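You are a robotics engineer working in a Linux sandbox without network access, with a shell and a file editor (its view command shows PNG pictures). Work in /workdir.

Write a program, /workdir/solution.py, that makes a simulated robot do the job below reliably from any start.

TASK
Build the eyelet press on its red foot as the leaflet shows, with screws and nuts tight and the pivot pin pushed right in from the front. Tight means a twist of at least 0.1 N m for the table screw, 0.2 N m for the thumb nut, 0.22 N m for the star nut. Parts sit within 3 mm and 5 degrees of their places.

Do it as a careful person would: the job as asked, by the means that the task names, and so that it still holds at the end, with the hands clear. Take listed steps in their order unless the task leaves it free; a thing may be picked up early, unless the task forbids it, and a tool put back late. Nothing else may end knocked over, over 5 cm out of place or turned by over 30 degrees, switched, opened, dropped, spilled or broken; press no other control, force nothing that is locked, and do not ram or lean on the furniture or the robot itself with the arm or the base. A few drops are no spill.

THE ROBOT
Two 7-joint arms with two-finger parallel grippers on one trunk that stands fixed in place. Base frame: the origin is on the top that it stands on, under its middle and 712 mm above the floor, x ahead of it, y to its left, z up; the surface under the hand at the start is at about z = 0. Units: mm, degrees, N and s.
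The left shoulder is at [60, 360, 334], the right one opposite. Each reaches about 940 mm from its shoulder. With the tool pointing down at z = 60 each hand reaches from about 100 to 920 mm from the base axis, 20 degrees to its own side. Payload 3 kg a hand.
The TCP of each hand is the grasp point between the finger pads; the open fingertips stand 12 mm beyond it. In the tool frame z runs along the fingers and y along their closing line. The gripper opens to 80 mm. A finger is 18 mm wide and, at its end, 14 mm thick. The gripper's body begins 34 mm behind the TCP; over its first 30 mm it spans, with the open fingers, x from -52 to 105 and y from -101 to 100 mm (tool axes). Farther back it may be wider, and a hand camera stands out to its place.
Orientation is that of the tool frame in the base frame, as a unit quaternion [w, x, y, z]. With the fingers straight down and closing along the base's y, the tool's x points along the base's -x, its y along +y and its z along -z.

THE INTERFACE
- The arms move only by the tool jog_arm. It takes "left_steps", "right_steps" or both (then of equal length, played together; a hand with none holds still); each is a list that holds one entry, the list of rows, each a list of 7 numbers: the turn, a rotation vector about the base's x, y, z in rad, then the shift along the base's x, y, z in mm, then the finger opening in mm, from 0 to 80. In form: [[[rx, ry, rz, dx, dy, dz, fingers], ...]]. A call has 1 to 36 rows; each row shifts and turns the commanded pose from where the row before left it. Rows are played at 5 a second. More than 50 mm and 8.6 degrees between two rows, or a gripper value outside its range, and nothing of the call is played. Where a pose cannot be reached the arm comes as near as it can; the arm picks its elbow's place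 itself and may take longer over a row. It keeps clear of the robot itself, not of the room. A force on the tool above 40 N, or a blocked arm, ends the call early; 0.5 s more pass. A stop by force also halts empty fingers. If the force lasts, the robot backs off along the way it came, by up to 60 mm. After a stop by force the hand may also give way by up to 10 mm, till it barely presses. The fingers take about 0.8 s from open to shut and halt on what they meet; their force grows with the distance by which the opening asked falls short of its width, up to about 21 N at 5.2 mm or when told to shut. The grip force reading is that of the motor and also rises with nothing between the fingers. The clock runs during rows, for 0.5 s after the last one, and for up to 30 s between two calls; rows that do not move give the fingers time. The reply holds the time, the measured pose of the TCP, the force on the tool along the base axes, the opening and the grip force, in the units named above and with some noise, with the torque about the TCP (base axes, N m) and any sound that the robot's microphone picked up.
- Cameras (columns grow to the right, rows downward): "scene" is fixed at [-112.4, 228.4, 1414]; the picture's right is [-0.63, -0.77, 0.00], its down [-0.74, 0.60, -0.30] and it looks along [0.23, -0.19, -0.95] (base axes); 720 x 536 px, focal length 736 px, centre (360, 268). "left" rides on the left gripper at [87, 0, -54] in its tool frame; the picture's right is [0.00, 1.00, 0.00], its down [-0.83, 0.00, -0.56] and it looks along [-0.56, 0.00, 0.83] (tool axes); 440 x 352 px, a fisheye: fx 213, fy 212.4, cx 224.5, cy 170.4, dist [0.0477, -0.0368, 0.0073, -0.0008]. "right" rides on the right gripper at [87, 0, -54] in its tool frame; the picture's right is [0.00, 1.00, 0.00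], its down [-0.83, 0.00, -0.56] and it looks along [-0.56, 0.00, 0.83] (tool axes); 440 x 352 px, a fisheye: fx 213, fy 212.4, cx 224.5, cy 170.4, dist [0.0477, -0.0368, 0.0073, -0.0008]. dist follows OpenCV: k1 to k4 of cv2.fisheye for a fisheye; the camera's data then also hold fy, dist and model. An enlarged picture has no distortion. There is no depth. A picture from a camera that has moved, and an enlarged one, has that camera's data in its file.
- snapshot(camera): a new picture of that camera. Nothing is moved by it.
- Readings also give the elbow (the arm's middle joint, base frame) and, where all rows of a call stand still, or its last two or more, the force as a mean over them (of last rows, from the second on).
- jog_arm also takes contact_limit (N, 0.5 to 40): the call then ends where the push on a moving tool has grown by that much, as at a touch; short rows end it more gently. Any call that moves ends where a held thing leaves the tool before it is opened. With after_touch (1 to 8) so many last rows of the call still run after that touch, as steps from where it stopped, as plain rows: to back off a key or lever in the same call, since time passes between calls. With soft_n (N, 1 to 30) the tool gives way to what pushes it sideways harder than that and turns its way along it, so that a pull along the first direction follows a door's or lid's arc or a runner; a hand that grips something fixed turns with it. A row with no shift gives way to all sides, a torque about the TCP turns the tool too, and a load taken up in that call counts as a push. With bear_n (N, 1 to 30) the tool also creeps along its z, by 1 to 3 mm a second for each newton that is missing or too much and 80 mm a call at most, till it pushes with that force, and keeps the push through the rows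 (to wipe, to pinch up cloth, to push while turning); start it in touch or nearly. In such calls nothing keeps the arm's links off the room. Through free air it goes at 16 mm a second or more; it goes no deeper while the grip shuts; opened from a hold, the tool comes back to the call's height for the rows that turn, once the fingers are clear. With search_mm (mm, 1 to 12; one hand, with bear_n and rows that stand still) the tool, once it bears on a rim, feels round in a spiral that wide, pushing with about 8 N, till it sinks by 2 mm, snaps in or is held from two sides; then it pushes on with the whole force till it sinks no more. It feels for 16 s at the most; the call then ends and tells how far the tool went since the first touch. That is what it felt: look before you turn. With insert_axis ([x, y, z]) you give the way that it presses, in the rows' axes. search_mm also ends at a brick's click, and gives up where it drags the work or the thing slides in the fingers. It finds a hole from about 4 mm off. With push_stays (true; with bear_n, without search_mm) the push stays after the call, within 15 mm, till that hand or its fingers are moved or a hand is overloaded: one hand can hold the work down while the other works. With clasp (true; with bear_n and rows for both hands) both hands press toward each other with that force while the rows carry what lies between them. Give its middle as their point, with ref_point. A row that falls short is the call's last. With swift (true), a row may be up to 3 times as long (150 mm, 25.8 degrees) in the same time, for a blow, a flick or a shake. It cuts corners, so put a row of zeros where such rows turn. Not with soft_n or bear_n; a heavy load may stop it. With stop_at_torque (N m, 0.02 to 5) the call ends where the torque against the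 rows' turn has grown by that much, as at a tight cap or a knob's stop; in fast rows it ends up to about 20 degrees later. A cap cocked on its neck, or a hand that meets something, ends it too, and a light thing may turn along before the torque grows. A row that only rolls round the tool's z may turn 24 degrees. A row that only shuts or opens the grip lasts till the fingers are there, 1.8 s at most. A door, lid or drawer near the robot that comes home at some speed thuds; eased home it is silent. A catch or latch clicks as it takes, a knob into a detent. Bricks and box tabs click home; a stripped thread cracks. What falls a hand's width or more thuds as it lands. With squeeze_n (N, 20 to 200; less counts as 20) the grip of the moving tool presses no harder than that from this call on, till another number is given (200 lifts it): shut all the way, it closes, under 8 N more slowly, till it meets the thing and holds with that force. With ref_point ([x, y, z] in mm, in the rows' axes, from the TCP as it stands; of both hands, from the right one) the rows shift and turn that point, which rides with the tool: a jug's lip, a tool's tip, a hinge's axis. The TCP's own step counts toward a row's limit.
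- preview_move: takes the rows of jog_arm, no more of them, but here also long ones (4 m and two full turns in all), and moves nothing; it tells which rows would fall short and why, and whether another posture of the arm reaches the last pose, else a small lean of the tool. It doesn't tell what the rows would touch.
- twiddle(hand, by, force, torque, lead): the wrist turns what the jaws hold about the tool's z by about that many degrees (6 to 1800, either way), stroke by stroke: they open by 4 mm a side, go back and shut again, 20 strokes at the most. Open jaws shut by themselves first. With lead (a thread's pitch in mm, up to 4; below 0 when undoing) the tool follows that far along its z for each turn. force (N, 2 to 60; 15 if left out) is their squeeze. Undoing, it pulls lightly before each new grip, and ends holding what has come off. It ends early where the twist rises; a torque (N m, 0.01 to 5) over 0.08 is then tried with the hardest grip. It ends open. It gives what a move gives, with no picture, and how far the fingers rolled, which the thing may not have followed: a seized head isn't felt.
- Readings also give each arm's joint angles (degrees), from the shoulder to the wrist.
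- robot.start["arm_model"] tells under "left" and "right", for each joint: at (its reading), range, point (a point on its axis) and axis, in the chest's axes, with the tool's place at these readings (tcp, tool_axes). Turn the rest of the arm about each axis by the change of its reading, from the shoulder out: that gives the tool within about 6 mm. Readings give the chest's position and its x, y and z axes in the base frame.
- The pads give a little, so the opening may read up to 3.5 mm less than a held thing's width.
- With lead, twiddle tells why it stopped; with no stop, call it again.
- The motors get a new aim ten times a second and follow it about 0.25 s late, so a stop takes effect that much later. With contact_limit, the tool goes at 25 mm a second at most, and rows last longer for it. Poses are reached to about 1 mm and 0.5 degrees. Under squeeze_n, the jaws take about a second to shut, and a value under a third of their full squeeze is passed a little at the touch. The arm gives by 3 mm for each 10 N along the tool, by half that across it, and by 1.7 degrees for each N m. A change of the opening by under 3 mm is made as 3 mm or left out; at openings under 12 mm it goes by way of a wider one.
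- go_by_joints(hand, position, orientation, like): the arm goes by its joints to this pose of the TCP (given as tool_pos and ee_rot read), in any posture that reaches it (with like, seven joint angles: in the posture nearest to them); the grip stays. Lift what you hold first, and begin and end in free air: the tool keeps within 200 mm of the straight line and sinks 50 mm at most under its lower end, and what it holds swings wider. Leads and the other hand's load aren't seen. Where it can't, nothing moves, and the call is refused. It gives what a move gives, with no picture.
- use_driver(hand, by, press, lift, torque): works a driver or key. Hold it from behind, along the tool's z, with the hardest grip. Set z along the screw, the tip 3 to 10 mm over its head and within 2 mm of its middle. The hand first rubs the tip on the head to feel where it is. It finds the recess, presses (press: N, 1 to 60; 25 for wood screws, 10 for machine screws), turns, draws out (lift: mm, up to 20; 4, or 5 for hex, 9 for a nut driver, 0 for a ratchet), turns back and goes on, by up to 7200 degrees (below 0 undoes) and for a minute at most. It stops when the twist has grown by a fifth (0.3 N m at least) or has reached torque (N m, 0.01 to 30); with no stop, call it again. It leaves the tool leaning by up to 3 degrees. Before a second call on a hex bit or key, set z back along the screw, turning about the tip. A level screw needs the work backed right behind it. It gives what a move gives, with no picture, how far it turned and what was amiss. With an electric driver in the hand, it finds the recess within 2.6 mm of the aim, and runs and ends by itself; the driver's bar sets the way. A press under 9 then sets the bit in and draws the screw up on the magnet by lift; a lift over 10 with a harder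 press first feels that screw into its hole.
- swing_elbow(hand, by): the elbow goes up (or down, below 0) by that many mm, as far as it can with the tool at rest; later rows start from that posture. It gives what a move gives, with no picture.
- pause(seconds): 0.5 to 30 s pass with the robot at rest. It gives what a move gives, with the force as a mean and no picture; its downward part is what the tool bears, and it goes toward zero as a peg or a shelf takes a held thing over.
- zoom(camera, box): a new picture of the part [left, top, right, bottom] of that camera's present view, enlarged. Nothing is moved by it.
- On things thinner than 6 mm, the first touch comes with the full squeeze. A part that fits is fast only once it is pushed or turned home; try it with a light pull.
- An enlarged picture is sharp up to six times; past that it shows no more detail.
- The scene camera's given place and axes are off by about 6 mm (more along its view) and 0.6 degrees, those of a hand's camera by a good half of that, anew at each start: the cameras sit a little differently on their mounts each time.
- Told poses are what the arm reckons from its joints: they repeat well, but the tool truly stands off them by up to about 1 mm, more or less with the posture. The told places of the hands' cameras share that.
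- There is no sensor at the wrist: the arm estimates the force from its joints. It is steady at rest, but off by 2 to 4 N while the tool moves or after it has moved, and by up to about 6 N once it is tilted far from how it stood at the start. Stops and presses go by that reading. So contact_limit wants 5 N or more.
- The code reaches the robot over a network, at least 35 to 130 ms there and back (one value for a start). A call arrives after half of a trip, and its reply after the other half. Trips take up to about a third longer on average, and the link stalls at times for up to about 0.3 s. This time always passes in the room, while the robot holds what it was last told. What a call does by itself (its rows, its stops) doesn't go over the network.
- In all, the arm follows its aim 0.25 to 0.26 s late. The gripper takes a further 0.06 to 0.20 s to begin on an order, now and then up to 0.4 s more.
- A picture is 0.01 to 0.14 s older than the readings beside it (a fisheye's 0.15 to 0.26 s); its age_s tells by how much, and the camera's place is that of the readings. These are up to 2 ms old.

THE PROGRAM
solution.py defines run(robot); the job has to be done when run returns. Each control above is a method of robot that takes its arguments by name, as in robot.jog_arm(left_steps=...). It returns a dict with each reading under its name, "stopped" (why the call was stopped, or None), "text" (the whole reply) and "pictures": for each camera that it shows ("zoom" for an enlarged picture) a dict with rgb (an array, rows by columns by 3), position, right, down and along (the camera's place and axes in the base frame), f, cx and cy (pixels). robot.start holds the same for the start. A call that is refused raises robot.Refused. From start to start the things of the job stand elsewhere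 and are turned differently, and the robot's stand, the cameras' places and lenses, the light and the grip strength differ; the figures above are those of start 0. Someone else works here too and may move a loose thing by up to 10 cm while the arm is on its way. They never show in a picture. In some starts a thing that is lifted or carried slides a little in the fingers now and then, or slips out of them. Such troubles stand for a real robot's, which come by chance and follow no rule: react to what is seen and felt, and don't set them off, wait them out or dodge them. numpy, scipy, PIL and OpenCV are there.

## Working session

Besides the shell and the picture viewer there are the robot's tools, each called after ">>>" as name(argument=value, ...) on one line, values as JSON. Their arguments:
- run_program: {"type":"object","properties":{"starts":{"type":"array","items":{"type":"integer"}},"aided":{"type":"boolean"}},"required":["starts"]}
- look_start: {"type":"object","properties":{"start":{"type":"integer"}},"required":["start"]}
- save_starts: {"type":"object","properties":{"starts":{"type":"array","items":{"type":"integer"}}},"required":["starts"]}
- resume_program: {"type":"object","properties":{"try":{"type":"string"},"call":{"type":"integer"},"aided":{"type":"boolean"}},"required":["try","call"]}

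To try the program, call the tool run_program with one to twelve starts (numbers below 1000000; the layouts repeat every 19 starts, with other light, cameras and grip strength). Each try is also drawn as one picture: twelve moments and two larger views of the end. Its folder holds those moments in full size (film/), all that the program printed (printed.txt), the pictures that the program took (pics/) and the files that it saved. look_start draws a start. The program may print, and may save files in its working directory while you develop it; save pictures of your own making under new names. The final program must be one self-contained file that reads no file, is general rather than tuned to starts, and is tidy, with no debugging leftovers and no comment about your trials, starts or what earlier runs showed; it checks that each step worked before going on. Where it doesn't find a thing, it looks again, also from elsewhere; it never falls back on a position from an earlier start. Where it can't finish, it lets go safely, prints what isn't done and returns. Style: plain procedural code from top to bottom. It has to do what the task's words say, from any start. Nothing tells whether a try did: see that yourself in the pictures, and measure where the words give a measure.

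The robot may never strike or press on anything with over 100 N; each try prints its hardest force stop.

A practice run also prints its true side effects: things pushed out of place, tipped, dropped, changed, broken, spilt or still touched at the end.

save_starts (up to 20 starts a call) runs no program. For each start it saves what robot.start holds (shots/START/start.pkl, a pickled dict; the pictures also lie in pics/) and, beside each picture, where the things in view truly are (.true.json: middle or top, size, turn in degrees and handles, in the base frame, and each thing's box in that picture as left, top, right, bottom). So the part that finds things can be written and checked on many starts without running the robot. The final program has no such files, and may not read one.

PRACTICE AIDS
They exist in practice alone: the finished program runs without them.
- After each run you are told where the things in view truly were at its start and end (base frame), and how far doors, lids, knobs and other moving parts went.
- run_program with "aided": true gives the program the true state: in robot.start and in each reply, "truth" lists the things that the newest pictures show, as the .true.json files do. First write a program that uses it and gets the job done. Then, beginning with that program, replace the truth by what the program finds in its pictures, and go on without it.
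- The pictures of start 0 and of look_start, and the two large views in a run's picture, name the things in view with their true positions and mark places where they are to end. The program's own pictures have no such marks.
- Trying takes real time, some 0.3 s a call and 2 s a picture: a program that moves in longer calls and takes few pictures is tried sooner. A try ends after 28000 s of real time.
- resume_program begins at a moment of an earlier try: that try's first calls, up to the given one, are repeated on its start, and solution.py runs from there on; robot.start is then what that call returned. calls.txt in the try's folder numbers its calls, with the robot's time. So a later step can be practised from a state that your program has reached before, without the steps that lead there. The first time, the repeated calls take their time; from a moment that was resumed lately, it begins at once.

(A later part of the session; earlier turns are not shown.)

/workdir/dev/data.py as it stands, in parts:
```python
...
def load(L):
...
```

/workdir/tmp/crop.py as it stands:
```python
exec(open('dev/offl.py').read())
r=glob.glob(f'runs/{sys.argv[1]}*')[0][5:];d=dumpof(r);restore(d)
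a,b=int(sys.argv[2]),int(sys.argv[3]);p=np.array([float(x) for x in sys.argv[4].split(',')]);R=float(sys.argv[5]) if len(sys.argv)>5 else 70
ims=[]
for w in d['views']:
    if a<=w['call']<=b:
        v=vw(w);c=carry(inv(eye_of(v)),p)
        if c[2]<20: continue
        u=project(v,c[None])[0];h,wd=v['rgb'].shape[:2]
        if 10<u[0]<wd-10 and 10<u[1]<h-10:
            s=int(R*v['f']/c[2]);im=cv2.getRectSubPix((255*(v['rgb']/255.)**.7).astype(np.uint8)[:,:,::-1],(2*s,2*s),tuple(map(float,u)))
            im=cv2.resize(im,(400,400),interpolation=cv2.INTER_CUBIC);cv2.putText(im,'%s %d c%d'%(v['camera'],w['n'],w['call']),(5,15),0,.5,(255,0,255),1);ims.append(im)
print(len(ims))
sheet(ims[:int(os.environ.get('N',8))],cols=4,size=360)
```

View /workdir/tmp/a.png

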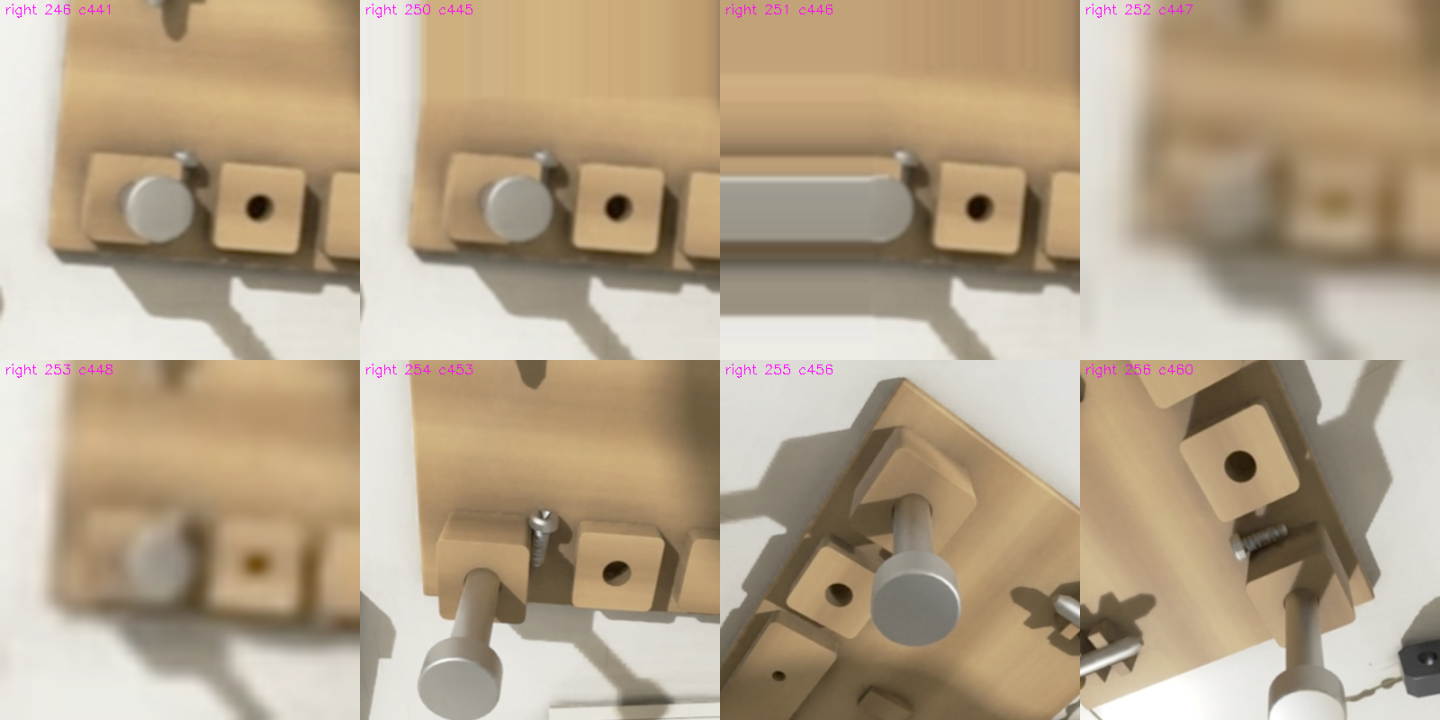

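```bash
cd /workdir && grep -n "TROUBLE\|RESULT thumb\|take thumb\|push_aside\|plan_push\|> jog\|> go_by" runs/075_start152/log.txt | cut -c1-260 | sed -n 1,200p | tail -75
```

```text
62:[170 192s]   > jog_arm stopped in row 1 (right hand): the force on the tool passed its limit at 40 N (the readings are from after the stop); the commanded pose is now the measured one
80:[208 256s]   > jog_arm stopped in row 9 (left hand): the force on the tool changed by as much as was asked; the commanded pose now lies on the row's line, as far along as the tool got
101:[246 316s]   > jog_arm stopped in row 7 (left hand): the force on the tool changed by as much as was asked; the commanded pose now lies on the row's line, as far along as the tool got
109:[262 350s]   > jog_arm stopped in row 22 (left hand): the force on the tool changed by as much as was asked; the commanded pose now lies on the row's line, as far along as the tool got
154:[362 519s]   > jog_arm stopped in row 22 (left hand): the force on the tool changed by as much as was asked; the commanded pose now lies on the row's line, as far along as the tool got
198:[467 713s]   > jog_arm stopped in row 7 (right hand): the force on the tool changed by as much as was asked; the commanded pose now lies on the row's line, as far along as the tool got
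202:[487 734s]   > jog_arm stopped in row 5 (right hand): the force on the tool changed by as much as was asked; the commanded pose now lies on the row's line, as far along as the tool got
209:[523 786s]   > jog_arm stopped in row 8 (right hand): the force on the tool changed by as much as was asked; the commanded pose now lies on the row's line, as far along as the tool got
213:[542 806s]   > jog_arm stopped in row 6 (right hand): the force on the tool changed by as much as was asked; the commanded pose now lies on the row's line, as far along as the tool got
225:[581 881s]   > jog_arm stopped in row 15 (left hand): the force on the tool changed by as much as was asked; the commanded pose now lies on the row's line, as far along as the tool got
241:[618 947s]   > jog_arm stopped in row 15 (left hand): the force on the tool changed by as much as was asked; the commanded pose now lies on the row's line, as far along as the tool got
258:[648 1020s]   > jog_arm stopped in row 15 (left hand): the force on the tool changed by as much as was asked; the commanded pose now lies on the row's line, as far along as the tool got
269:[667 1084s] take thumb <left tilt -15 cost 7 16 wait 30 at (186.7 -268.1 20.7 | -105.0 -15.0 0.0) top [ 187. -190.  162.]>  -> None cpu 0.2
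272:[672 1100s]   > jog_arm stopped in row 15 (left hand): the force on the tool changed by as much as was asked; the commanded pose now lies on the row's line, as far along as the tool got
279:[693 1164s] take thumb <right tilt 0 cost 1 8 wait -45 at (219.7 79.5 18.5 | -15.3 -0.0 0.0) top [220.  80. 163.]>  -> None cpu 0.3
281:[694 1166s]   > go_by_joints heard: thud / stopped (right hand): the held thing left the tool; the commanded pose is now the measured one
283:[694 1166s] TROUBLE mount thumb the right arm was stopped on its way
297:[803 1253s] RESULT thumb ('(683.1 181.1 12.9 | -80.2 -90.0 2.7)', array([680.64, 189.51,  12.93]))
305:[803 1253s] plan_push thumb <dict> 55  -> None cpu 0.4
306:[803 1253s] push_aside thumb 55  -> False cpu 0.4
313:[809 1297s]   > jog_arm stopped in row 24 (right hand): the force on the tool changed by as much as was asked; the commanded pose now lies on the row's line, as far along as the tool got
314:[809 1297s] take thumb <right tilt 19 cost 39 66 wait -45 at (683.0 189.7 18.9 | -10.0 -30.0 0.0) top [624. 200. 148.]> RAISED Blocked("the right hand was stopped: stopped in row 24 (right hand): the force on the tool changed by as much as was asked; the c
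315:[809 1297s] TROUBLE mount thumb the right hand was stopped: stopped in row 24 (right hand): the force on the tool changed by as much as was asked; the commanded pose now lies on the row's line, as far along as the tool got
333:[900 1342s] plan_push thumb <dict> 55  -> None cpu 0.4
334:[900 1342s] push_aside thumb 55  -> False cpu 0.4
341:[908 1388s]   > jog_arm stopped in row 23 (right hand): the force on the tool changed by as much as was asked; the commanded pose now lies on the row's line, as far along as the tool got
342:[908 1388s] take thumb <right tilt 19 cost 52 78 wait -45 at (684.7 189.9 18.9 | -10.0 -30.0 0.0) top [626. 200. 148.]> RAISED Blocked("the right hand was stopped: stopped in row 23 (right hand): the force on the tool changed by as much as was asked; the c
343:[908 1388s] TROUBLE mount thumb the right hand was stopped: stopped in row 23 (right hand): the force on the tool changed by as much as was asked; the commanded pose now lies on the row's line, as far along as the tool got
361:[1001 1438s] plan_push thumb <dict> 55  -> None cpu 0.4
362:[1001 1438s] push_aside thumb 55  -> False cpu 0.4
369:[1009 1484s]   > jog_arm stopped in row 24 (right hand): the force on the tool changed by as much as was asked; the commanded pose now lies on the row's line, as far along as the tool got
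370:[1009 1484s] take thumb <right tilt 19 cost 73 99 wait -45 at (684.4 190.0 18.9 | -10.0 -30.0 0.0) top [625. 200. 148.]> RAISED Blocked("the right hand was stopped: stopped in row 24 (right hand): the force on the tool changed by as much as was asked; the 
371:[1009 1484s] TROUBLE mount thumb the right hand was stopped: stopped in row 24 (right hand): the force on the tool changed by as much as was asked; the commanded pose now lies on the row's line, as far along as the tool got
389:[1097 1531s] plan_push thumb <dict> 55  -> None cpu 0.4
390:[1097 1531s] push_aside thumb 55  -> False cpu 0.4
395:[1097 1531s] plan_push thumb <dict> 100  -> None cpu 0.4
396:[1097 1531s] push_aside thumb 100  -> False cpu 0.4
398:[1097 1531s] TROUBLE mount thumb no way to take the thumb
412:[1205 1631s] RESULT thumb ('(683.6 181.3 12.9 | -77.3 -90.0 0.8)', array([680.99, 189.71,  12.92]))
420:[1205 1631s] plan_push thumb <dict> 55  -> None cpu 0.4
421:[1205 1631s] push_aside thumb 55  -> False cpu 0.4
426:[1205 1631s] plan_push thumb <dict> 100  -> None cpu 0.4
427:[1205 1631s] push_aside thumb 100  -> False cpu 0.4
429:[1205 1631s] TROUBLE mount thumb no way to take the thumb
446:[1360 1816s] RESULT thumb ('(683.5 181.3 12.9 | -77.9 -90.0 0.8)', array([680.99, 189.73,  12.93]))
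454:[1360 1816s] plan_push thumb <dict> 55  -> None cpu 0.4
455:[1360 1816s] push_aside thumb 55  -> False cpu 0.4
460:[1360 1816s] plan_push thumb <dict> 100  -> None cpu 0.4
461:[1360 1816s] push_aside thumb 100  -> False cpu 0.4
463:[1360 1816s] TROUBLE mount thumb no way to take the thumb
479:[1491 1964s] RESULT thumb ('(683.1 180.9 12.9 | -84.6 -90.0 5.5)', array([680.91, 189.24,  12.9 ]))
487:[1491 1964s] plan_push thumb <dict> 55  -> None cpu 0.4
488:[1491 1964s] push_aside thumb 55  -> False cpu 0.4
493:[1491 1964s] plan_push thumb <dict> 100  -> None cpu 0.4
494:[1491 1964s] push_aside thumb 100  -> False cpu 0.4
496:[1491 1964s] TROUBLE mount thumb no way to take the thumb
516:[1634 2121s] RESULT thumb ('(688.1 186.0 5.9 | -40.2 -51.5 -0.0)', array([681.25, 191.73,  12.96]))
522:[1644 2168s]   > jog_arm stopped in row 23 (left hand): the force on the tool changed by as much as was asked; the commanded pose now lies on the row's line, as far along as the tool got
523:[1644 2168s] take thumb <left tilt 30 cost 25 34 wait -45 at (675.0 197.0 19.5 | -40.2 -21.5 -0.0) top [597. 119. 211.]> RAISED Blocked("the left hand was stopped: stopped in row 23 (left hand): the force on the tool changed by as much as was asked; the co
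524:[1644 2168s] TROUBLE mount thumb the left hand was stopped: stopped in row 23 (left hand): the force on the tool changed by as much as was asked; the commanded pose now lies on the row's line, as far along as the tool got
```

```bash
cd /workdir && python tmp/crop.py 075_start152 0 5000 680,190,13 120 >/dev/null; grep -n "RESULT thumb" runs/075_start152/log.txt | head -3
```

```text
297:[803 1253s] RESULT thumb ('(683.1 181.1 12.9 | -80.2 -90.0 2.7)', array([680.64, 189.51,  12.93]))
412:[1205 1631s] RESULT thumb ('(683.6 181.3 12.9 | -77.3 -90.0 0.8)', array([680.99, 189.71,  12.92]))
446:[1360 1816s] RESULT thumb ('(683.5 181.3 12.9 | -77.9 -90.0 0.8)', array([680.99, 189.73,  12.93]))
```

```bash
cd /workdir && sed -n 52,66p runs/075_start152/log.txt | cut -c1-240; sed -n 260,282p runs/075_start152/log.txt | cut -c1-240; sed -n 307,315p runs/075_start152/log.txt | cut -c1-200; grep -n "^ *80[5-9]\b\|^ *81[0-2]\b" runs/075_start152/calls.txt | cut -c1-300; python tmp/crop.py 075_start152 790 812 680,190,13 110
```

```text
[151 166s] take table <right tilt 15 cost 10 16 wait 30 at (210.6 264.9 15.7 | 10.1 15.0 -0.0) top [265. 210. 157.]>  -> None cpu 0.2
[151 166s] MARK held table
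[154 170s]    fit table [94] hold d [ 0.    0.29 -0.9 ] [-0.05 -0.16 -0.04] score 0.73 sight 0.79
[155 175s] bring right [[0 (335.0 -35.2 20.0 | -90.0 0.0 0.0)] [0 (335.0 -35.2 20.0 | 90.0 -0.0 -0.0)]] [(0.0 0.0 0.0 | 0.0 0.0 0.0)] 25.00  -> <right tilt 15 cost 2 0 wait 30 at (335.2 -34.9 36.4 | 89.9 15.0 -0.0) top [335. -35. 161.]> cpu
[158 177s]    fit table [96] hold d [-0.04  0.04 -0.79] [ 0.01  0.07 -0.1 ] score 0.75 sight 0.81
[158 177s]    fit table [95, 96] hold d [-0.43  0.11 -0.05] [-0.01 -0.24 -0.08] score 0.80 sight 1.61
[159 177s]    fit foot [95, 96, 97]  d [-0.6  -0.04  0.03] [-0.   -0.   -0.03] score 0.60 sight 0.44
[168 189s] aim right table (0.0 0.0 0.0 | 180.0 0.0 0.0) [-0. -0. -1.]  -> (334.7 -35.3 36.4 | -90.2 -15.2 -179.9) cpu 0.3
[169 191s] push_home right table (334.7 -35.3 36.4 | -90.2 -15.2 -179.9) [-0. -0. -1.]  -> True cpu 0.0
[169 191s] left -0.519359654707138
[170 192s]   > jog_arm stopped in row 1 (right hand): the force on the tool passed its limit at 40 N (the readings are from after the stop); the commanded pose is now the measured one
[174 200s]    fit table [98, 99]  d [ 0.16 -0.46  0.87] [-0.13 -0.21 -0.08] score 0.78 sight 2.00
[174 200s] MARK mount table
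[174 200s] plan_move screw1 <dict> <24> [(0.0 0.0 0.0 | 0.0 0.0 0.0)] 25.00 <function firm at 0x7fdf44be6a20> 36  -> <left tilt 0 cost 1 1 wait -45 at (399.2 -259.9 35.0 | -24.6 -0.0 0.0) top [ 399. -260.  160.]> cpu 0.6
[181 211s]    fit screw1 [100]  d [-0.19  1.22 -0.  ] [-0.  0.  0.] score 0.60 sight 0.62
[648 1020s] left 0.14278786603250637
[653 1029s]    fit guide [198, 199]  d [-0.6   0.11 -0.23] [ 0.11 -0.07 -0.14] score 0.62 sight 1.29
[653 1029s] MARK mount guide
[653 1029s] plan_move thumb <dict> <24> [(0.0 0.0 4.5 | 0.0 0.0 0.0)] 20.50 <function upright at 0x7fdf44be6980> 36  -> None cpu 0.3
[653 1029s] plan_move thumb <dict> <32> {limit=36 anyhow=False} -> <left tilt -15 cost 7 16 wait 30 at (186.7 -268.1 20.7 | -105.0 -15.0 0.0) top [ 187. -190.  162.]> cpu 5.8
[653 1029s] plan_move thumb <dict> <24> [(0.0 0.0 4.5 | 0.0 0.0 0.0)] 20.50 <function upright at 0x7fdf44be6980> 36  -> <right tilt 0 cost 1 8 wait -45 at (220.0 80.0 18.5 | -15.0 0.0 0.0) top [220.  80. 164.]> cpu 17.1
[659 1062s]    fit thumb [200]  d [-0.13  1.61 -0.02] [-0.   -0.    0.03] score 0.59 sight 1.00
[661 1069s]    fit thumb [201]  d [ 0.07 -0.54 -0.01] [ 0. -0.  0.] score 0.59 sight 1.00
[665 1076s]    fit thumb [202] hold d [-0.06  0.05 -0.  ] [-0.01 -0.04 -0.  ] score 0.57 sight 0.58
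[667 1084s] take thumb <left tilt -15 cost 7 16 wait 30 at (186.7 -268.1 20.7 | -105.0 -15.0 0.0) top [ 187. -190.  162.]>  -> None cpu 0.2
[670 1091s]    fit thumb [203] hold d [ 0.61  0.06 -0.37] [-0.01  1.83  0.  ] score 0.43 sight 0.58
[671 1097s] bring left <65>  -> <left tilt -15 cost 4 0 wait 30 at (220.0 80.0 20.3 | 135.0 -15.2 -0.0) top [220.  80. 165.]> cpu 0.6
[672 1100s]   > jog_arm stopped in row 15 (left hand): the force on the tool changed by as much as was asked; the commanded pose now lies on the row's line, as far along as the tool got
[677 1110s]    fit thumb [204, 205]  d [ 0.12 -0.48 -0.03] [-0.   -0.   -0.05] score 0.69 sight 2.00
[677 1110s] set_down left <65>  -> None cpu 0.7
[677 1110s] plan_move thumb <dict> <24> [(0.0 0.0 4.5 | 0.0 0.0 0.0)] 20.50 <function upright at 0x7fdf44be6980> 36  -> <right tilt 0 cost 1 8 wait -45 at (219.7 79.5 18.5 | -15.3 -0.0 0.0) top [220.  80. 163.]> cpu 20.2
[684 1142s]    fit thumb [206]  d [ 0.5   1.24 -0.01] [ 0.   -0.    0.01] score 0.70 sight 1.00
[686 1149s]    fit thumb [207]  d [-0.85  0.93 -0.03] [ 0.   -0.    0.02] score 0.63 sight 1.00
[691 1156s]    fit thumb [208] hold d [-0.45  0.08 -0.01] [-0.01 -0.03 -0.  ] score 0.32 sight 0.57
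[693 1164s] take thumb <right tilt 0 cost 1 8 wait -45 at (219.7 79.5 18.5 | -15.3 -0.0 0.0) top [220.  80. 163.]>  -> None cpu 0.3
[693 1164s] MARK held thumb
[694 1166s]   > go_by_joints heard: thud / stopped (right hand): the held thing left the tool; the commanded pose is now the measured one
[694 1166s] bring right <24> [(0.0 0.0 4.5 | 0.0 0.0 0.0)] 20.50 RAISED Blocked('the right arm was stopped on its way')
[803 1253s] make_room thumb <24> 55 <function fetch.<locals>.any_plan_for at 0x7fdf4185b4c0>  -> False cpu 0.0
[803 1253s] plan_move thumb <dict> <24> [(0.0 0.0 4.5 | 0.0 0.0 0.0)] 20.50 <function upright at 0x7fdf44be6980> 100  -> None cpu 0.6
[803 1253s] plan_move thumb <dict> <32> {limit=100 anyhow=False} -> None cpu 0.7
[803 1253s] plan_move thumb <dict> <32> {limit=100 anyhow=True} -> <right tilt 19 cost 39 66 wait -45 at (683.0 189.7 18.9 | -10.0 -30.0 0.0) top [624. 200. 148.]> cpu 8.3
[803 1253s] plan_move thumb <dict> <24> [(0.0 0.0 4.5 | 0.0 0.0 0.0)] 20.50 <function upright at 0x7fdf44be6980> 100  -> <right tilt -75 cost 22 38 wait -45 at (198.9 60.0 18.1 | -32.5 -15.0 -0.0) top
[808 1291s]    fit thumb [282]  d [1.64 0.22 0.  ] [ 0.    0.   -0.17] score 0.49 sight 1.00
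[809 1297s]   > jog_arm stopped in row 24 (right hand): the force on the tool changed by as much as was asked; the commanded pose now lies on the row's line, as far along as the tool got
[809 1297s] take thumb <right tilt 19 cost 39 66 wait -45 at (683.0 189.7 18.9 | -10.0 -30.0 0.0) top [624. 200. 148.]> RAISED Blocked("the right hand was stopped: stopped in row 24 (right hand): the 
[809 1297s] TROUBLE mount thumb the right hand was stopped: stopped in row 24 (right hand): the force on the tool changed by as much as was asked; the commanded pose now lies on the row's line, as far
805:805 1286.8 s go_by_joints
806:806 1289.8 s go_by_joints
807:807 1291.0 s jog_arm
808:808 1291.2 s zoom
809:809 1296.7 s jog_arm
810:810 1302.1 s jog_arm
811:811 1304.5 s go_by_joints
812:812 1306.0 s go_by_joints
3
```

View /workdir/tmp/a.png

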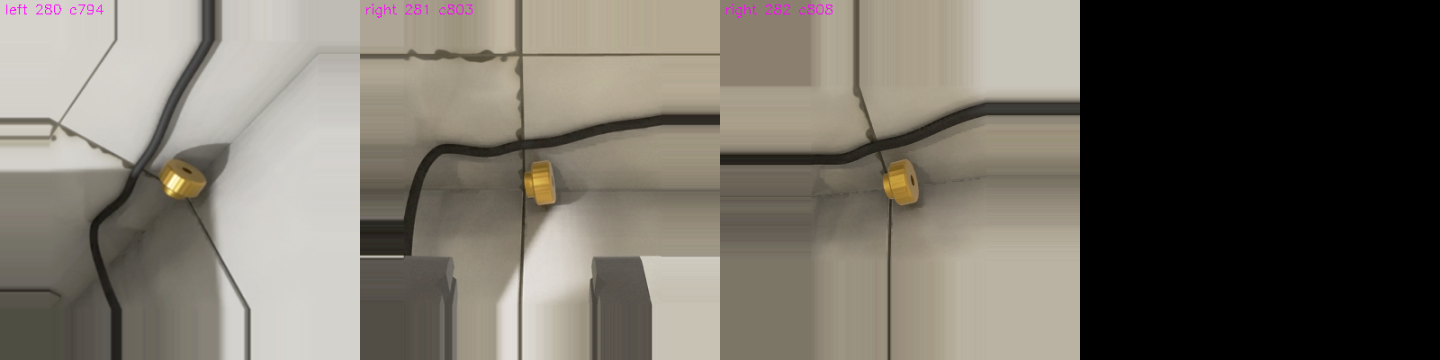

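View /workdir/runs/075_start152/film.png

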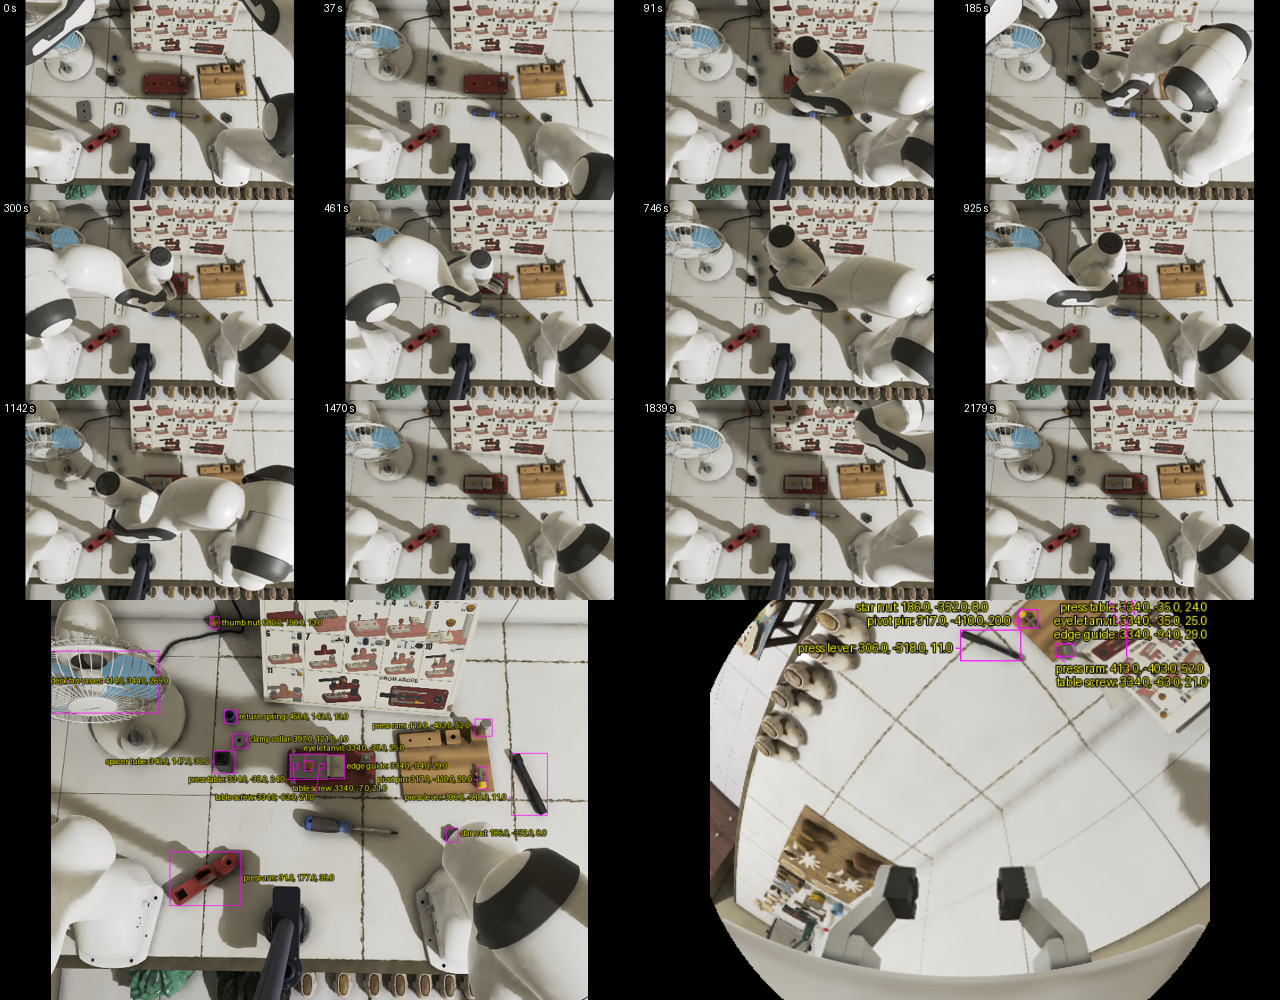

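```bash
cd /workdir && grep -n -B3 "limit at 40 N" runs/07[2-5]*/log.txt | cut -c1-210; ls shots | head -50 | tr '\n' ' '; python - <<'E'
import json,glob
for s in range(19):
    fs=glob.glob(f'shots/{s}/**/*.true.json',recursive=True)
    out={}
    for f in fs:
        d=json.load(open(f))
        items=d if isinstance(d,list) else d.get('things',d)
        for t in items:
            n=t.get('name')
            if 'fan' in n or 'plug' in n or 'socket' in n or 'leaflet' in n: out[n]=(t.get('middle') or t.get('top'),t.get('size'))
    print(s,out)
E
```

```text
runs/072_start129/log.txt-202-[542 790s] TIP 172 [  0.67  -0.51 179.39]
runs/072_start129/log.txt-203-[544 790s]    fit foot [173, 174]  d [-0.21  0.11  0.  ] [ 0.    0.   -0.03] score 0.65 sight 0.87
runs/072_start129/log.txt-204-[550 798s]   > jog_arm stopped in row 6 (right hand): the force on the tool changed by as much as was asked; the commanded pose now lies on the row's line, as far along as the tool
runs/072_start129/log.txt:205:[560 812s]   > jog_arm stopped in row 3 (right hand): the force on the tool passed its limit at 40 N (the readings are from after the stop); the commanded pose is now the measured 
--
runs/073_start133/log.txt-100-[251 312s] MARK mount screw2
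runs/073_start133/log.txt-101-[251 312s] <left tilt 0 cost 3 0 wait -45 at (334.3 -63.4 41.0 | -30.0 -0.0 0.0) top [334. -63. 166.]> 120
runs/073_start133/log.txt-102-[258 330s]    fit foot [122, 123]  d [ 0.14 -0.04  0.01] [ 0.   -0.   -0.25] score 0.49 sight 0.45
runs/073_start133/log.txt:103:[261 338s]   > jog_arm stopped in row 21 (left hand): the force on the tool passed its limit at 40 N (the readings are from after the stop); the commanded pose is now the measured 
--
runs/073_start145/log.txt-179-[540 655s] MARK mount screw2
runs/073_start145/log.txt-180-[540 655s] <left tilt 0 cost 3 0 wait -45 at (333.8 -63.5 41.0 | -30.2 0.0 0.0) top [334. -63. 166.]> 120
runs/073_start145/log.txt-181-[546 669s]    fit foot [293, 294]  d [0.01 0.22 0.  ] [ 0.   -0.    0.01] score 0.52 sight 0.46
runs/073_start145/log.txt:182:[549 677s]   > jog_arm stopped in row 21 (left hand): the force on the tool passed its limit at 40 N (the readings are from after the stop); the commanded pose is now the measured 
--
runs/074_start143/log.txt-106-[243 299s] MARK mount screw2
runs/074_start143/log.txt-107-[243 299s] <left tilt 0 cost 3 0 wait -45 at (334.0 36.7 41.0 | -29.7 0.0 0.0) top [334.  37. 166.]> 120
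runs/074_start143/log.txt-108-[249 312s]    fit foot [121, 122]  d [0.6  0.04 0.01] [ 0.   -0.   -0.03] score 0.57 sight 0.43
runs/074_start143/log.txt:109:[252 319s]   > jog_arm stopped in row 21 (left hand): the force on the tool passed its limit at 40 N (the readings are from after the stop); the commanded pose is now the measured 
--
runs/075_start152/log.txt-59-[168 189s] aim right table (0.0 0.0 0.0 | 180.0 0.0 0.0) [-0. -0. -1.]  -> (334.7 -35.3 36.4 | -90.2 -15.2 -179.9) cpu 0.3
runs/075_start152/log.txt-60-[169 191s] push_home right table (334.7 -35.3 36.4 | -90.2 -15.2 -179.9) [-0. -0. -1.]  -> True cpu 0.0
runs/075_start152/log.txt-61-[169 191s] left -0.519359654707138
runs/075_start152/log.txt:62:[170 192s]   > jog_arm stopped in row 1 (right hand): the force on the tool passed its limit at 40 N (the readings are from after the stop); the commanded pose is now the measured o
--
runs/075_start153/log.txt-593-[1558 2348s]    fit star [533, 534] hold d [-0.35  0.25 -0.02] [-0.02 -0.02  0.01] score 0.59 sight 1.59
runs/075_start153/log.txt-594-[1559 2348s]    fit foot [533, 534, 535]  d [-1.22  1.14  0.  ] [0.  0.  0.2] score 0.29 sight 0.14
runs/075_start153/log.txt-595-[1561 2351s] aim left star (0.0 0.0 0.0 | 120.0 0.0 0.0) [-0. -0. -1.]  -> (333.0 -52.3 127.0 | -150.0 0.3 -180.0) cpu 0.3
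runs/075_start153/log.txt:596:[1562 2352s]   > jog_arm stopped in row 4 (left hand): the force on the tool passed its limit at 40 N (the readings are from after the stop); the commanded pose is now the measured
0 1 10 11 12 13 14 15 16 17 18 2 3 4 5 6 7 8 9 0 {'desk fan plug': (None, [36.0, 40.0, 43.0]), 'desk fan vanes': (None, None)}
1 {'desk fan vanes': (None, None), 'desk fan': (None, [268.0, 220.0, 399.0])}
2 {'desk fan plug': (None, [36.0, 40.0, 43.0]), 'leaflet': (None, [420.0, 193.0, 265.0])}
3 {'desk fan vanes': (None, None), 'desk fan plug': (None, [36.0, 40.0, 43.0])}
4 {'desk fan vanes': (None, None), 'leaflet': (None, [420.0, 193.0, 265.0])}
5 {'desk fan plug': (None, [36.0, 40.0, 43.0]), 'desk fan vanes': (None, None)}
6 {'desk fan plug': (None, [36.0, 40.0, 43.0]), 'leaflet': (None, [420.0, 193.0, 265.0])}
7 {'desk fan plug': (None, [36.0, 40.0, 43.0]), 'desk fan vanes': (None, None)}
8 {'desk fan plug': (None, [36.0, 40.0, 43.0]), 'leaflet': (None, [420.0, 193.0, 265.0])}
9 {'desk fan vanes': (None, None), 'desk fan plug': (None, [36.0, 40.0, 43.0])}
10 {'desk fan vanes': (None, None), 'desk fan plug': (None, [36.0, 40.0, 43.0])}
11 {'desk fan vanes': (None, None), 'leaflet': (None, [420.0, 193.0, 265.0])}
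12 {'desk fan plug': (None, [36.0, 40.0, 43.0]), 'leaflet': (None, [420.0, 193.0, 265.0]), 'desk fan vanes': (None, None)}
13 {'desk fan vanes': (None, None), 'desk fan plug': (None, [36.0, 40.0, 43.0])}
14 {'desk fan plug': (None, [36.0, 40.0, 43.0]), 'desk fan vanes': (None, None)}
15 {'desk fan vanes': (None, None), 'desk fan plug': (None, [36.0, 40.0, 43.0])}
16 {'desk fan vanes': (None, None), 'leaflet': (None, [420.0, 193.0, 265.0])}
17 {'desk fan plug': (None, [36.0, 40.0, 43.0]), 'desk fan vanes': (None, None)}
18 {'desk fan plug': (None, [36.0, 40.0, 43.0]), 'desk fan vanes': (None, None)}
```

```bash
cd /workdir && cat dev/survey.py dev/io.py
```

```text
LOOSE = ['tray', 'driver', 'table', 'anvil', 'guide', 'thumb', 'tube', 'arm', 'spring', 'collar', 'star', 'lever']
TRAY_PLACES = dict(screw1=frame((-73.2, 52, 8)), screw2=frame((-30, 52, 8)), ram=frame((72.1, 52, 8)), pin=frame((69.75, -56, 20)))
CELLS = [np.array([x, y, 0.]) for x in (110, 330, 550) for y in range(-770, 700, 220)]
HIGH = 425.


def begin(robot):
    state.update(robot=robot, reading=dict(robot.start), lens={}, mount={}, whites={}, things={}, placed=[], homes={},
                 trail={}, held={}, width={}, opening=dict(left=80., right=80.), plans={}, passed=dict(left=[], right=[]),
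                 tried=None, failed=[], doubted=[], done=set(), surveys=0, chance=np.random.default_rng(0))
    for camera in (*HANDS, 'scene'):
        picture = ask('snapshot', camera=camera)['pictures'][camera]
        place = inv(tool(camera) if camera in HANDS else np.eye(4)) @ camera_pose(picture)
        state['lens'][camera], state['mount'][camera], state['whites'][camera] = dict(picture, place=place), np.eye(4), []
    for hand in HANDS:
        glide(hand, raised(tool(hand), 520 - tool(hand)[2, 3]))


def visit(hand, pose, floor=100.):
    """Takes the tool to a pose in free air, if it can get there."""
    around = surroundings(state['things'], other_arm(hand), floor)
    joints = posture_for(hand, [pose], around, carried_balls(hand), read(hand, 'joint angles'))[1]
    if joints is None or joint_room(joints) < 8 or clearance(hand, joints[None], around, carried_balls(hand))[0] < 15:
        return False
    try:
        travel(hand, joints, floor)
    except Blocked:
        return False
    jog(hand, [STILL] * 2)
    return True


def park(hand, floor=100., choices=None):
    options = rests(hand)[:choices]
    if np.abs(options - read(hand, 'joint angles')).max(1).min() > 12:
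        travel(hand, options[0], floor)


def overview(camera):
    """Pictures of the top from where the camera is: close ones for the parts and wide ones for the tall things."""
    eye = ((tool(camera) if camera in HANDS else np.eye(4)) @ state['lens'][camera]['place'])[:3, 3]
    close = [look(camera, cell, 185) for cell in CELLS if np.linalg.norm((cell - eye)[:2]) < .8 * eye[2]]
    wide = [look(camera, (480, y, 130), 400) for y in (-150, 300)]
    return [view for view in close if view], [view for view in wide if view]


def survey():
    """Pictures of the whole top from high above, each time from other places."""
    floor = 100. if 'fan' in state['things'] and 'leaflet' in state['things'] else HIGH
    taken, (x, aside, tilt) = [], ((340, 0, 20), (250, -90, 12), (430, 90, 28))[state['surveys'] % 3]
    state['surveys'] += 1
    for hand in HANDS:
        park(hand, floor)
    for hand in HANDS:
        park(hand, floor, 1)
    taken.append(overview('scene'))
    for hand, places in (('left', (290, 20)), ('right', (-190, -480))):
        for y in places:
            if visit(hand, frame((x, y + aside, 520), 0, tilt) @ FLIP, floor):
                taken.append(overview(hand))
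        park(hand, floor)
    return sum((close for close, _ in taken), []), sum((wide for _, wide in taken), [])


def calibrate(camera, views, loose):
    """Fits the camera's mount, and within the given looseness the foot's place, to pictures of the foot."""
    foot, mount, sightings = state['things']['foot'], state['mount'][camera], []
    for view in views:
        middle = dict(view, aim=carry(foot, (50, 0, 0)))
        guesses = suggest(middle, 36, [('foot', LEVEL, yaw_of(foot) + np.array([-2, 0, 2]))], 1.5)
        if guesses:
            pose, score, _ = settle('foot', max(guesses, key=lambda guess: guess[0])[2], [view], (4, 6, .6, 3), (12, 8, 5, 3))
            if score > .3:
                sightings.append((screened(view, 'foot', pose, all_things()), inv(eye_of(view)) @ pose))
    if len(sightings) < .6 * len(views) or not sightings:
        return False
    views = [view for view, _ in sightings]
    spread = np.r_[6, 6, 8, .6, .6, .6, loose, loose, loose / 3]

    def placed(x):
        return [inv(view['told'] @ mount @ nudge(x[:6])) @ foot @ nudge([x[6], x[7], 0, 0, 0, x[8]]) for view in views]

    def misses(x):
        marks = [[0, -40, 20], [0, 40, 20], [117, 0, 20], [117, 0, 100]]
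        return np.r_[np.ravel([carry(a, marks) - carry(b, marks) for a, (_, b) in zip(placed(x), sightings)]), x / spread]
    x = least_squares(misses, np.zeros(9), loss='soft_l1').x
    x += fit(MODELS['foot'], views, lambda more: placed(x + more), spread / 2, (8, 5, 4, 3, 2, 2))
    state['mount'][camera], state['things']['foot'] = mount @ nudge(x[:6]), foot @ nudge([x[6], x[7], 0, 0, 0, x[8]])
    return True


def calibrate_hand(hand):
    park(OTHER[hand])
    views, foot = [], state['things']['foot']
    for turn, height in ((0, 170), (90, 250), (180, 170), (270, 250)):
        for more, higher in ((0, 0), (30, 0), (-30, 0), (0, 90), (45, 90), (-45, 90)):
            if visit(hand, foot @ frame((40, -10, height + higher), turn + more) @ FLIP):
                views += [look(hand, carry(foot, (x, 0, 20)), 75) for x in (0, 100)]
                break
    views = [view for view in views if view]
    if len(views) < 4 or not calibrate(hand, views, 8):
        raise Trouble(f'the {hand} camera could not be set by the foot')


def find_standing(names, views):
    """Finds things that stand the right way up; the tray brings the small parts that are kept in it."""
    things = state['things']
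    missing = find(names, views, 120)
    for name in (name for name in names if name not in missing):
        if name in LYING:
            support = max(level_at(point, things) for point in thinned(points_of({name: things[name]}), 15))
            things[name][2, 3] += np.clip(lowest(name, things[name]), 0, support) - lowest(name, things[name])
        else:
            things[name][2, 3] = 0 if name == 'tray' else level_at(things[name][:3, 3], without(things, name))
    if 'tray' in names and 'tray' in things:
        things.update({name: things['tray'] @ place for name, place in without(TRAY_PLACES, *state['homes']).items()})
    return missing


def place_tall_things(close, wide):
    """Fits the leaflet and the fan anew, each from several guesses, since their edges repeat."""
    things = state['things']
    leaflet = raised(things['leaflet'], -things['leaflet'][2, 3])
    near = [view for view in close if np.linalg.norm(view['aim'] - ball_of('leaflet', leaflet)[:3]) < 290] or wide
    leaflet = max((settle('leaflet', leaflet @ frame((0, y, 0), yaw), near, (8, .1, .01, 2), None, 1.5)
                   for y, yaw in product((-11, 0, 11), (-2, 0, 2))), key=lambda row: row[1])[0]
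    # A hand's corners are rounder than its boxes, so the slanting sheet is noted a little farther back.
    things['leaflet'] = leaflet @ frame((4, 0, 0))
    things['fan'] = max((settle('fan', things['fan'] @ frame((-35, 0, 0), yaw) @ frame((35, 0, 0)), wide, (10, .1, .01, 3), (8, 5, 3, 2), 1.5)
                         for yaw in range(-10, 11, 5)), key=lambda row: row[1])[0]


def take_stock(_):
    """Finds everything on the top and sets the cameras by the foot."""
    close, wide, missing, things = [], [], ['foot', 'leaflet', 'fan'], state['things']
    for _ in range(3):
        if missing:
            more_close, more_wide = survey()
            close, wide = close + more_close, wide + more_wide
            missing = (find([name for name in missing if name == 'foot'], more_close, 120, slack=7)
                       + find([name for name in missing if name != 'foot'], wide, 330, step=6, slack=7))
    if missing:
        raise Trouble('not found: ' + ', '.join(missing))
    things['foot'][2, 3] = 0
    for hand in HANDS:
        calibrate_hand(hand)
    if not calibrate('scene', best_views(things['foot'], [view for view in close if view['camera'] == 'scene'], 'foot'), .01):
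        close = [view for view in close if view['camera'] != 'scene']
    place_tall_things(close, wide)
    state['first map'] = top_map(close)
    missing = find_standing(LOOSE, close)
    for _ in range(2):
        missing = missing and find_standing(missing, survey()[0])
    state['first seen'] = dict(things)


def close_views(name, pose, count=2, margin=15):
    """Pictures of a thing's place from several sides, taken by a free hand from as near as it gets."""
    views, middle = [], ball_of(name, pose)[:3]
    hands = sorted(set(HANDS) - set(state['held']), key=lambda hand: np.linalg.norm(SHOULDER[hand] - middle))
    offsets = [(0, 0, 140), (0, 0, 220), *[(*side, 160) for side in disc(200, sides=6)], *[(*side, 260) for side in disc(340, sides=8)]]
    for offset, hand, yaw in product(offsets, hands, (0, 120, 240, 60, 180, 300)):
        if len(views) < count:
            park(OTHER[hand])
            if visit(hand, frame(middle + offset, yaw) @ FLIP):
                views += regard(hand, name, pose, margin)
    return views


def ways_to_rest(name, level=0):
    """Rows of the name, a pose in which the thing may rest on this level, and the yaws in which it is looked for."""
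    rows = UPRIGHT[kind(name)][:1]
    for tilt, roll in FALLEN.get(kind(name), ()):
        step = 360 if tilt == 180 and kind(name) in AXES else 4 if ball_of(name, LEVEL)[3] > 40 else 10
        rows.append((grounded(name, frame(tilt=tilt, roll=roll)), range(0, 360, step)))
    return [(name, raised(pose, level), yaws) for pose, yaws in rows]


def levelled(name, pose):
    """The pose of a round thing, spun about its axis so that the fingers would close on it along a level line."""
    axis = AXES.get(kind(name))
    spins = [pose] if axis is None else [pose @ nudge([0, 0, 0, *angle * np.eye(3)[axis]]) for angle in range(360)]
    return max(spins, key=lambda spun: spun[2, 0 if axis == 2 else 2])


def beside_hole(name, pose, hints):
    """Whether this is a screw whose tip would be deep in a plate, away from the holes that the hints are at."""
    return (kind(name) == 'screw' and pose[2, 2] > .7 and level_at(pose[:3, 3], state['things']) > pose[2, 3] + 5
            and all(np.linalg.norm((pose - hint)[:2, 3]) > 4 for hint in hints))


def examine(name, place, hints):
    """Searches round a place from near by, for the thing resting in any way or leaning. Gives rows of a score and a pose."""
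    views, things, rows = close_views(name, place, 3, 40), all_things(), []
    middle = ball_of(name, place)[:3]
    poses = [pose for pose in [place, *hints] if np.linalg.norm((ball_of(name, pose)[:3] - middle)[:2]) < 50]
    levels = {level_at(middle + [*shift, 0], things) for shift in [(0, 0), *disc(30, sides=4), *disc(70, sides=8)]}
    if 'arm' in state['placed'] and max(levels) > 15:
        levels.add(seat_of('spring')[2, 3])
    for level in levels:
        poses += [raised(pose, level - lowest(name, pose)) for _, _, pose in candidates(ways_to_rest(name, level), views, 45, 1.5, 0, 6)
                  if level_at(ball_of(name, pose)[:3], things) < level + ball_of(name, grounded(name, pose))[2]]
    for pose in poses if views else ():
        for less, spread in ((0, (2, .3, .01, 3)), (.05, (4, 8, 10, 6))):
            seen, score, sight = settle(name, pose, views, spread, things=things)
            sunk = min(8, lowest(name, pose)) - lowest(name, seen) > (3.5 if name in LYING else 1.5)
            if not sunk and not overlap(name, seen, without(things, 'foot', *state['placed'])):
                rows.append((score * min(1, sight) - less - .1 * beside_hole(name, seen, hints), raised(seen, max(0, -lowest(name, seen)))))
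    return rows


def hints_for(name):
    """Poses in which a lost thing may be: where it was last, at its seat, or standing or leaning in a hole of the tray."""
    hints = state['trail'].get(name, [])[:3]
    if name in SEATS and SEATS[name][0] in ['foot', *state['placed']]:
        hints += [raised(seat_of(name), height) for height in np.arange(0, SEATS[name][2] + 4, 7)]
    if name == 'table' and 'screw1' in state['placed']:
        hints += [seat_of('screw1') @ frame(yaw=yaw) @ inv(seat_of('screw1')) @ seat_of(name) for yaw in range(-30, 31, 6)]
    for other, place in TRAY_PLACES.items():
        if kind(other) == kind(name) and 'tray' in state['things']:
            leans = [frame((0, 0, 5), yaw, 25) for yaw in range(0, 360, 45) if kind(name) == 'screw']
            hints += [state['things']['tray'] @ place @ lean for lean in [LEVEL, *leans]]
    return hints


def search(name, views):
    """Finds a lost thing, however it lies: the views suggest places, and a hand looks at these from near by."""
    hints, changes = hints_for(name), change_map(views)

    def weighed(rows):
        return [(score + min(.22 * novelty(name, pose, views, changes), .03)
                 - .07 * min(2, sum(alike(pose, other, 8, 181) for other in state['doubted'])), pose) for score, pose in rows]
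    likely = [(score, pose) for score, _, pose in candidates(ways_to_rest(name), views, 120, count=10)] + new_spots(name, views, changes)
    likely = [(score - (np.linalg.norm((pose - hints[0])[:2, 3]) / 3000 if name in state['trail'] else 0), pose) for score, pose in likely]
    places = [pose for score, pose in sorted(weighed(likely), key=first, reverse=True) if score > 0]
    rows, been = [(.27, None)], []
    for place in [*places[:2], *hints, *places[2:]]:
        fresh = all(np.linalg.norm((ball_of(name, place) - ball_of(name, other))[:2]) > 30 for other in been)
        if max(rows, key=first)[0] < .42 and len(been) < 8 and fresh:
            been.append(place)
            rows += weighed(examine(name, place, hints))
    pose = max(rows, key=first)[1]
    if pose is None:
        state['doubted'] += [place for place in been if not any(place is hint for hint in hints)]
        if name not in state['homes']:
            state['first seen'].pop(name, None)
    else:
        standing = frame((*pose[:2, 3], level_at(pose[:3, 3], state['things'])), yaw_of(pose))
        state['things'][name] = levelled(name, standing if alike(pose, standing, 2.5, 4) else pose)


def forget(name):
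    """Notes that a thing is no longer where it was."""
    state['trail'].setdefault(name, []).insert(0, state['things'].pop(name))


def doubt(name):
    """Notes that what was taken for this thing may be something else."""
    state['doubted'].append(state['things'][name])
    forget(name)


def refresh():
    """Looks over the whole top again, and searches for the things that are not where they were noted."""
    views, things = survey()[0], state['things']
    for name in LOOSE:
        seen = name in things and name not in state['placed'] and best_views(things[name], views, name)
        if seen:
            _, score, sight = settle(name, things[name], seen, (1, .1, .01, 1), slack=1.5)
            if sight > .5 and score < .75 * SURE.get(name, .4):
                forget(name)
    if 'tray' not in things:
        find_standing(['tray'], views)
    for name in ['driver', *SEATS]:
        if name not in all_things():
            search(name, views)
FLIP = np.diag([-1., 1, -1, 1])
STILL = [0.] * 6


def ask(control, **arguments):
    reply = getattr(state['robot'], control)(**arguments)
    state['reading'].update(reply)
    return reply


def read(hand, what):
    return np.array(state['reading'][f'{hand}_{what}'], float)


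def tool(hand):
    pose = np.eye(4)
    pose[:3, :3] = Rotation.from_quat(np.roll(read(hand, 'ee_rot'), -1)).as_matrix()
    pose[:3, 3] = read(hand, 'tool_pos')
    return pose


def jog(hand, rows, **options):
    """Plays rows; those without an opening keep the last one. Gives the reason of a stop, if any."""
    full = []
    for row in rows:
        state['opening'][hand] = row[6] if len(row) > 6 else state['opening'][hand]
        full.append([float(value) for value in (*row[:6], state['opening'][hand])])
    for index in range(0, len(full), 36):
        stopped = ask('jog_arm', **{hand + '_steps': [full[index:index + 36]]}, **options)['stopped']
        if stopped:
            return stopped
    return None


def glide(hand, target, step=25., rest=0, share=1., **options):
    """Moves the tool along a straight line, by the given share of the way."""
    change = share * difference(tool(hand), target)
    count = int(np.ceil(max(np.linalg.norm(change[3:]) / step, np.linalg.norm(change[:3]) / .12, 1)))
    return jog(hand, [change / count] * count + [STILL] * rest, **options)


def line_up(hand, target, within=.25, angle=.004):
    """Corrects the tool's pose in free air till it is at the target. The joints move in small jerks, so it asks less with each try."""
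    for tries in range(12):
        miss, ease = difference(tool(hand), target), 1 + .13 * tries
        if np.linalg.norm(miss[3:] * [1, 1, .5]) < within * ease and np.linalg.norm(miss[:3]) < angle * ease:
            return
        if glide(hand, target, 4, 2, .6 if tries and np.linalg.norm(miss[3:]) < 1.5 else 1, contact_limit=8):
            raise Trouble('the hand met something while lining up')


def set_fingers(hand, opening):
    if opening != state['opening'][hand]:
        jog(hand, [[*STILL, opening]] * 3)
```

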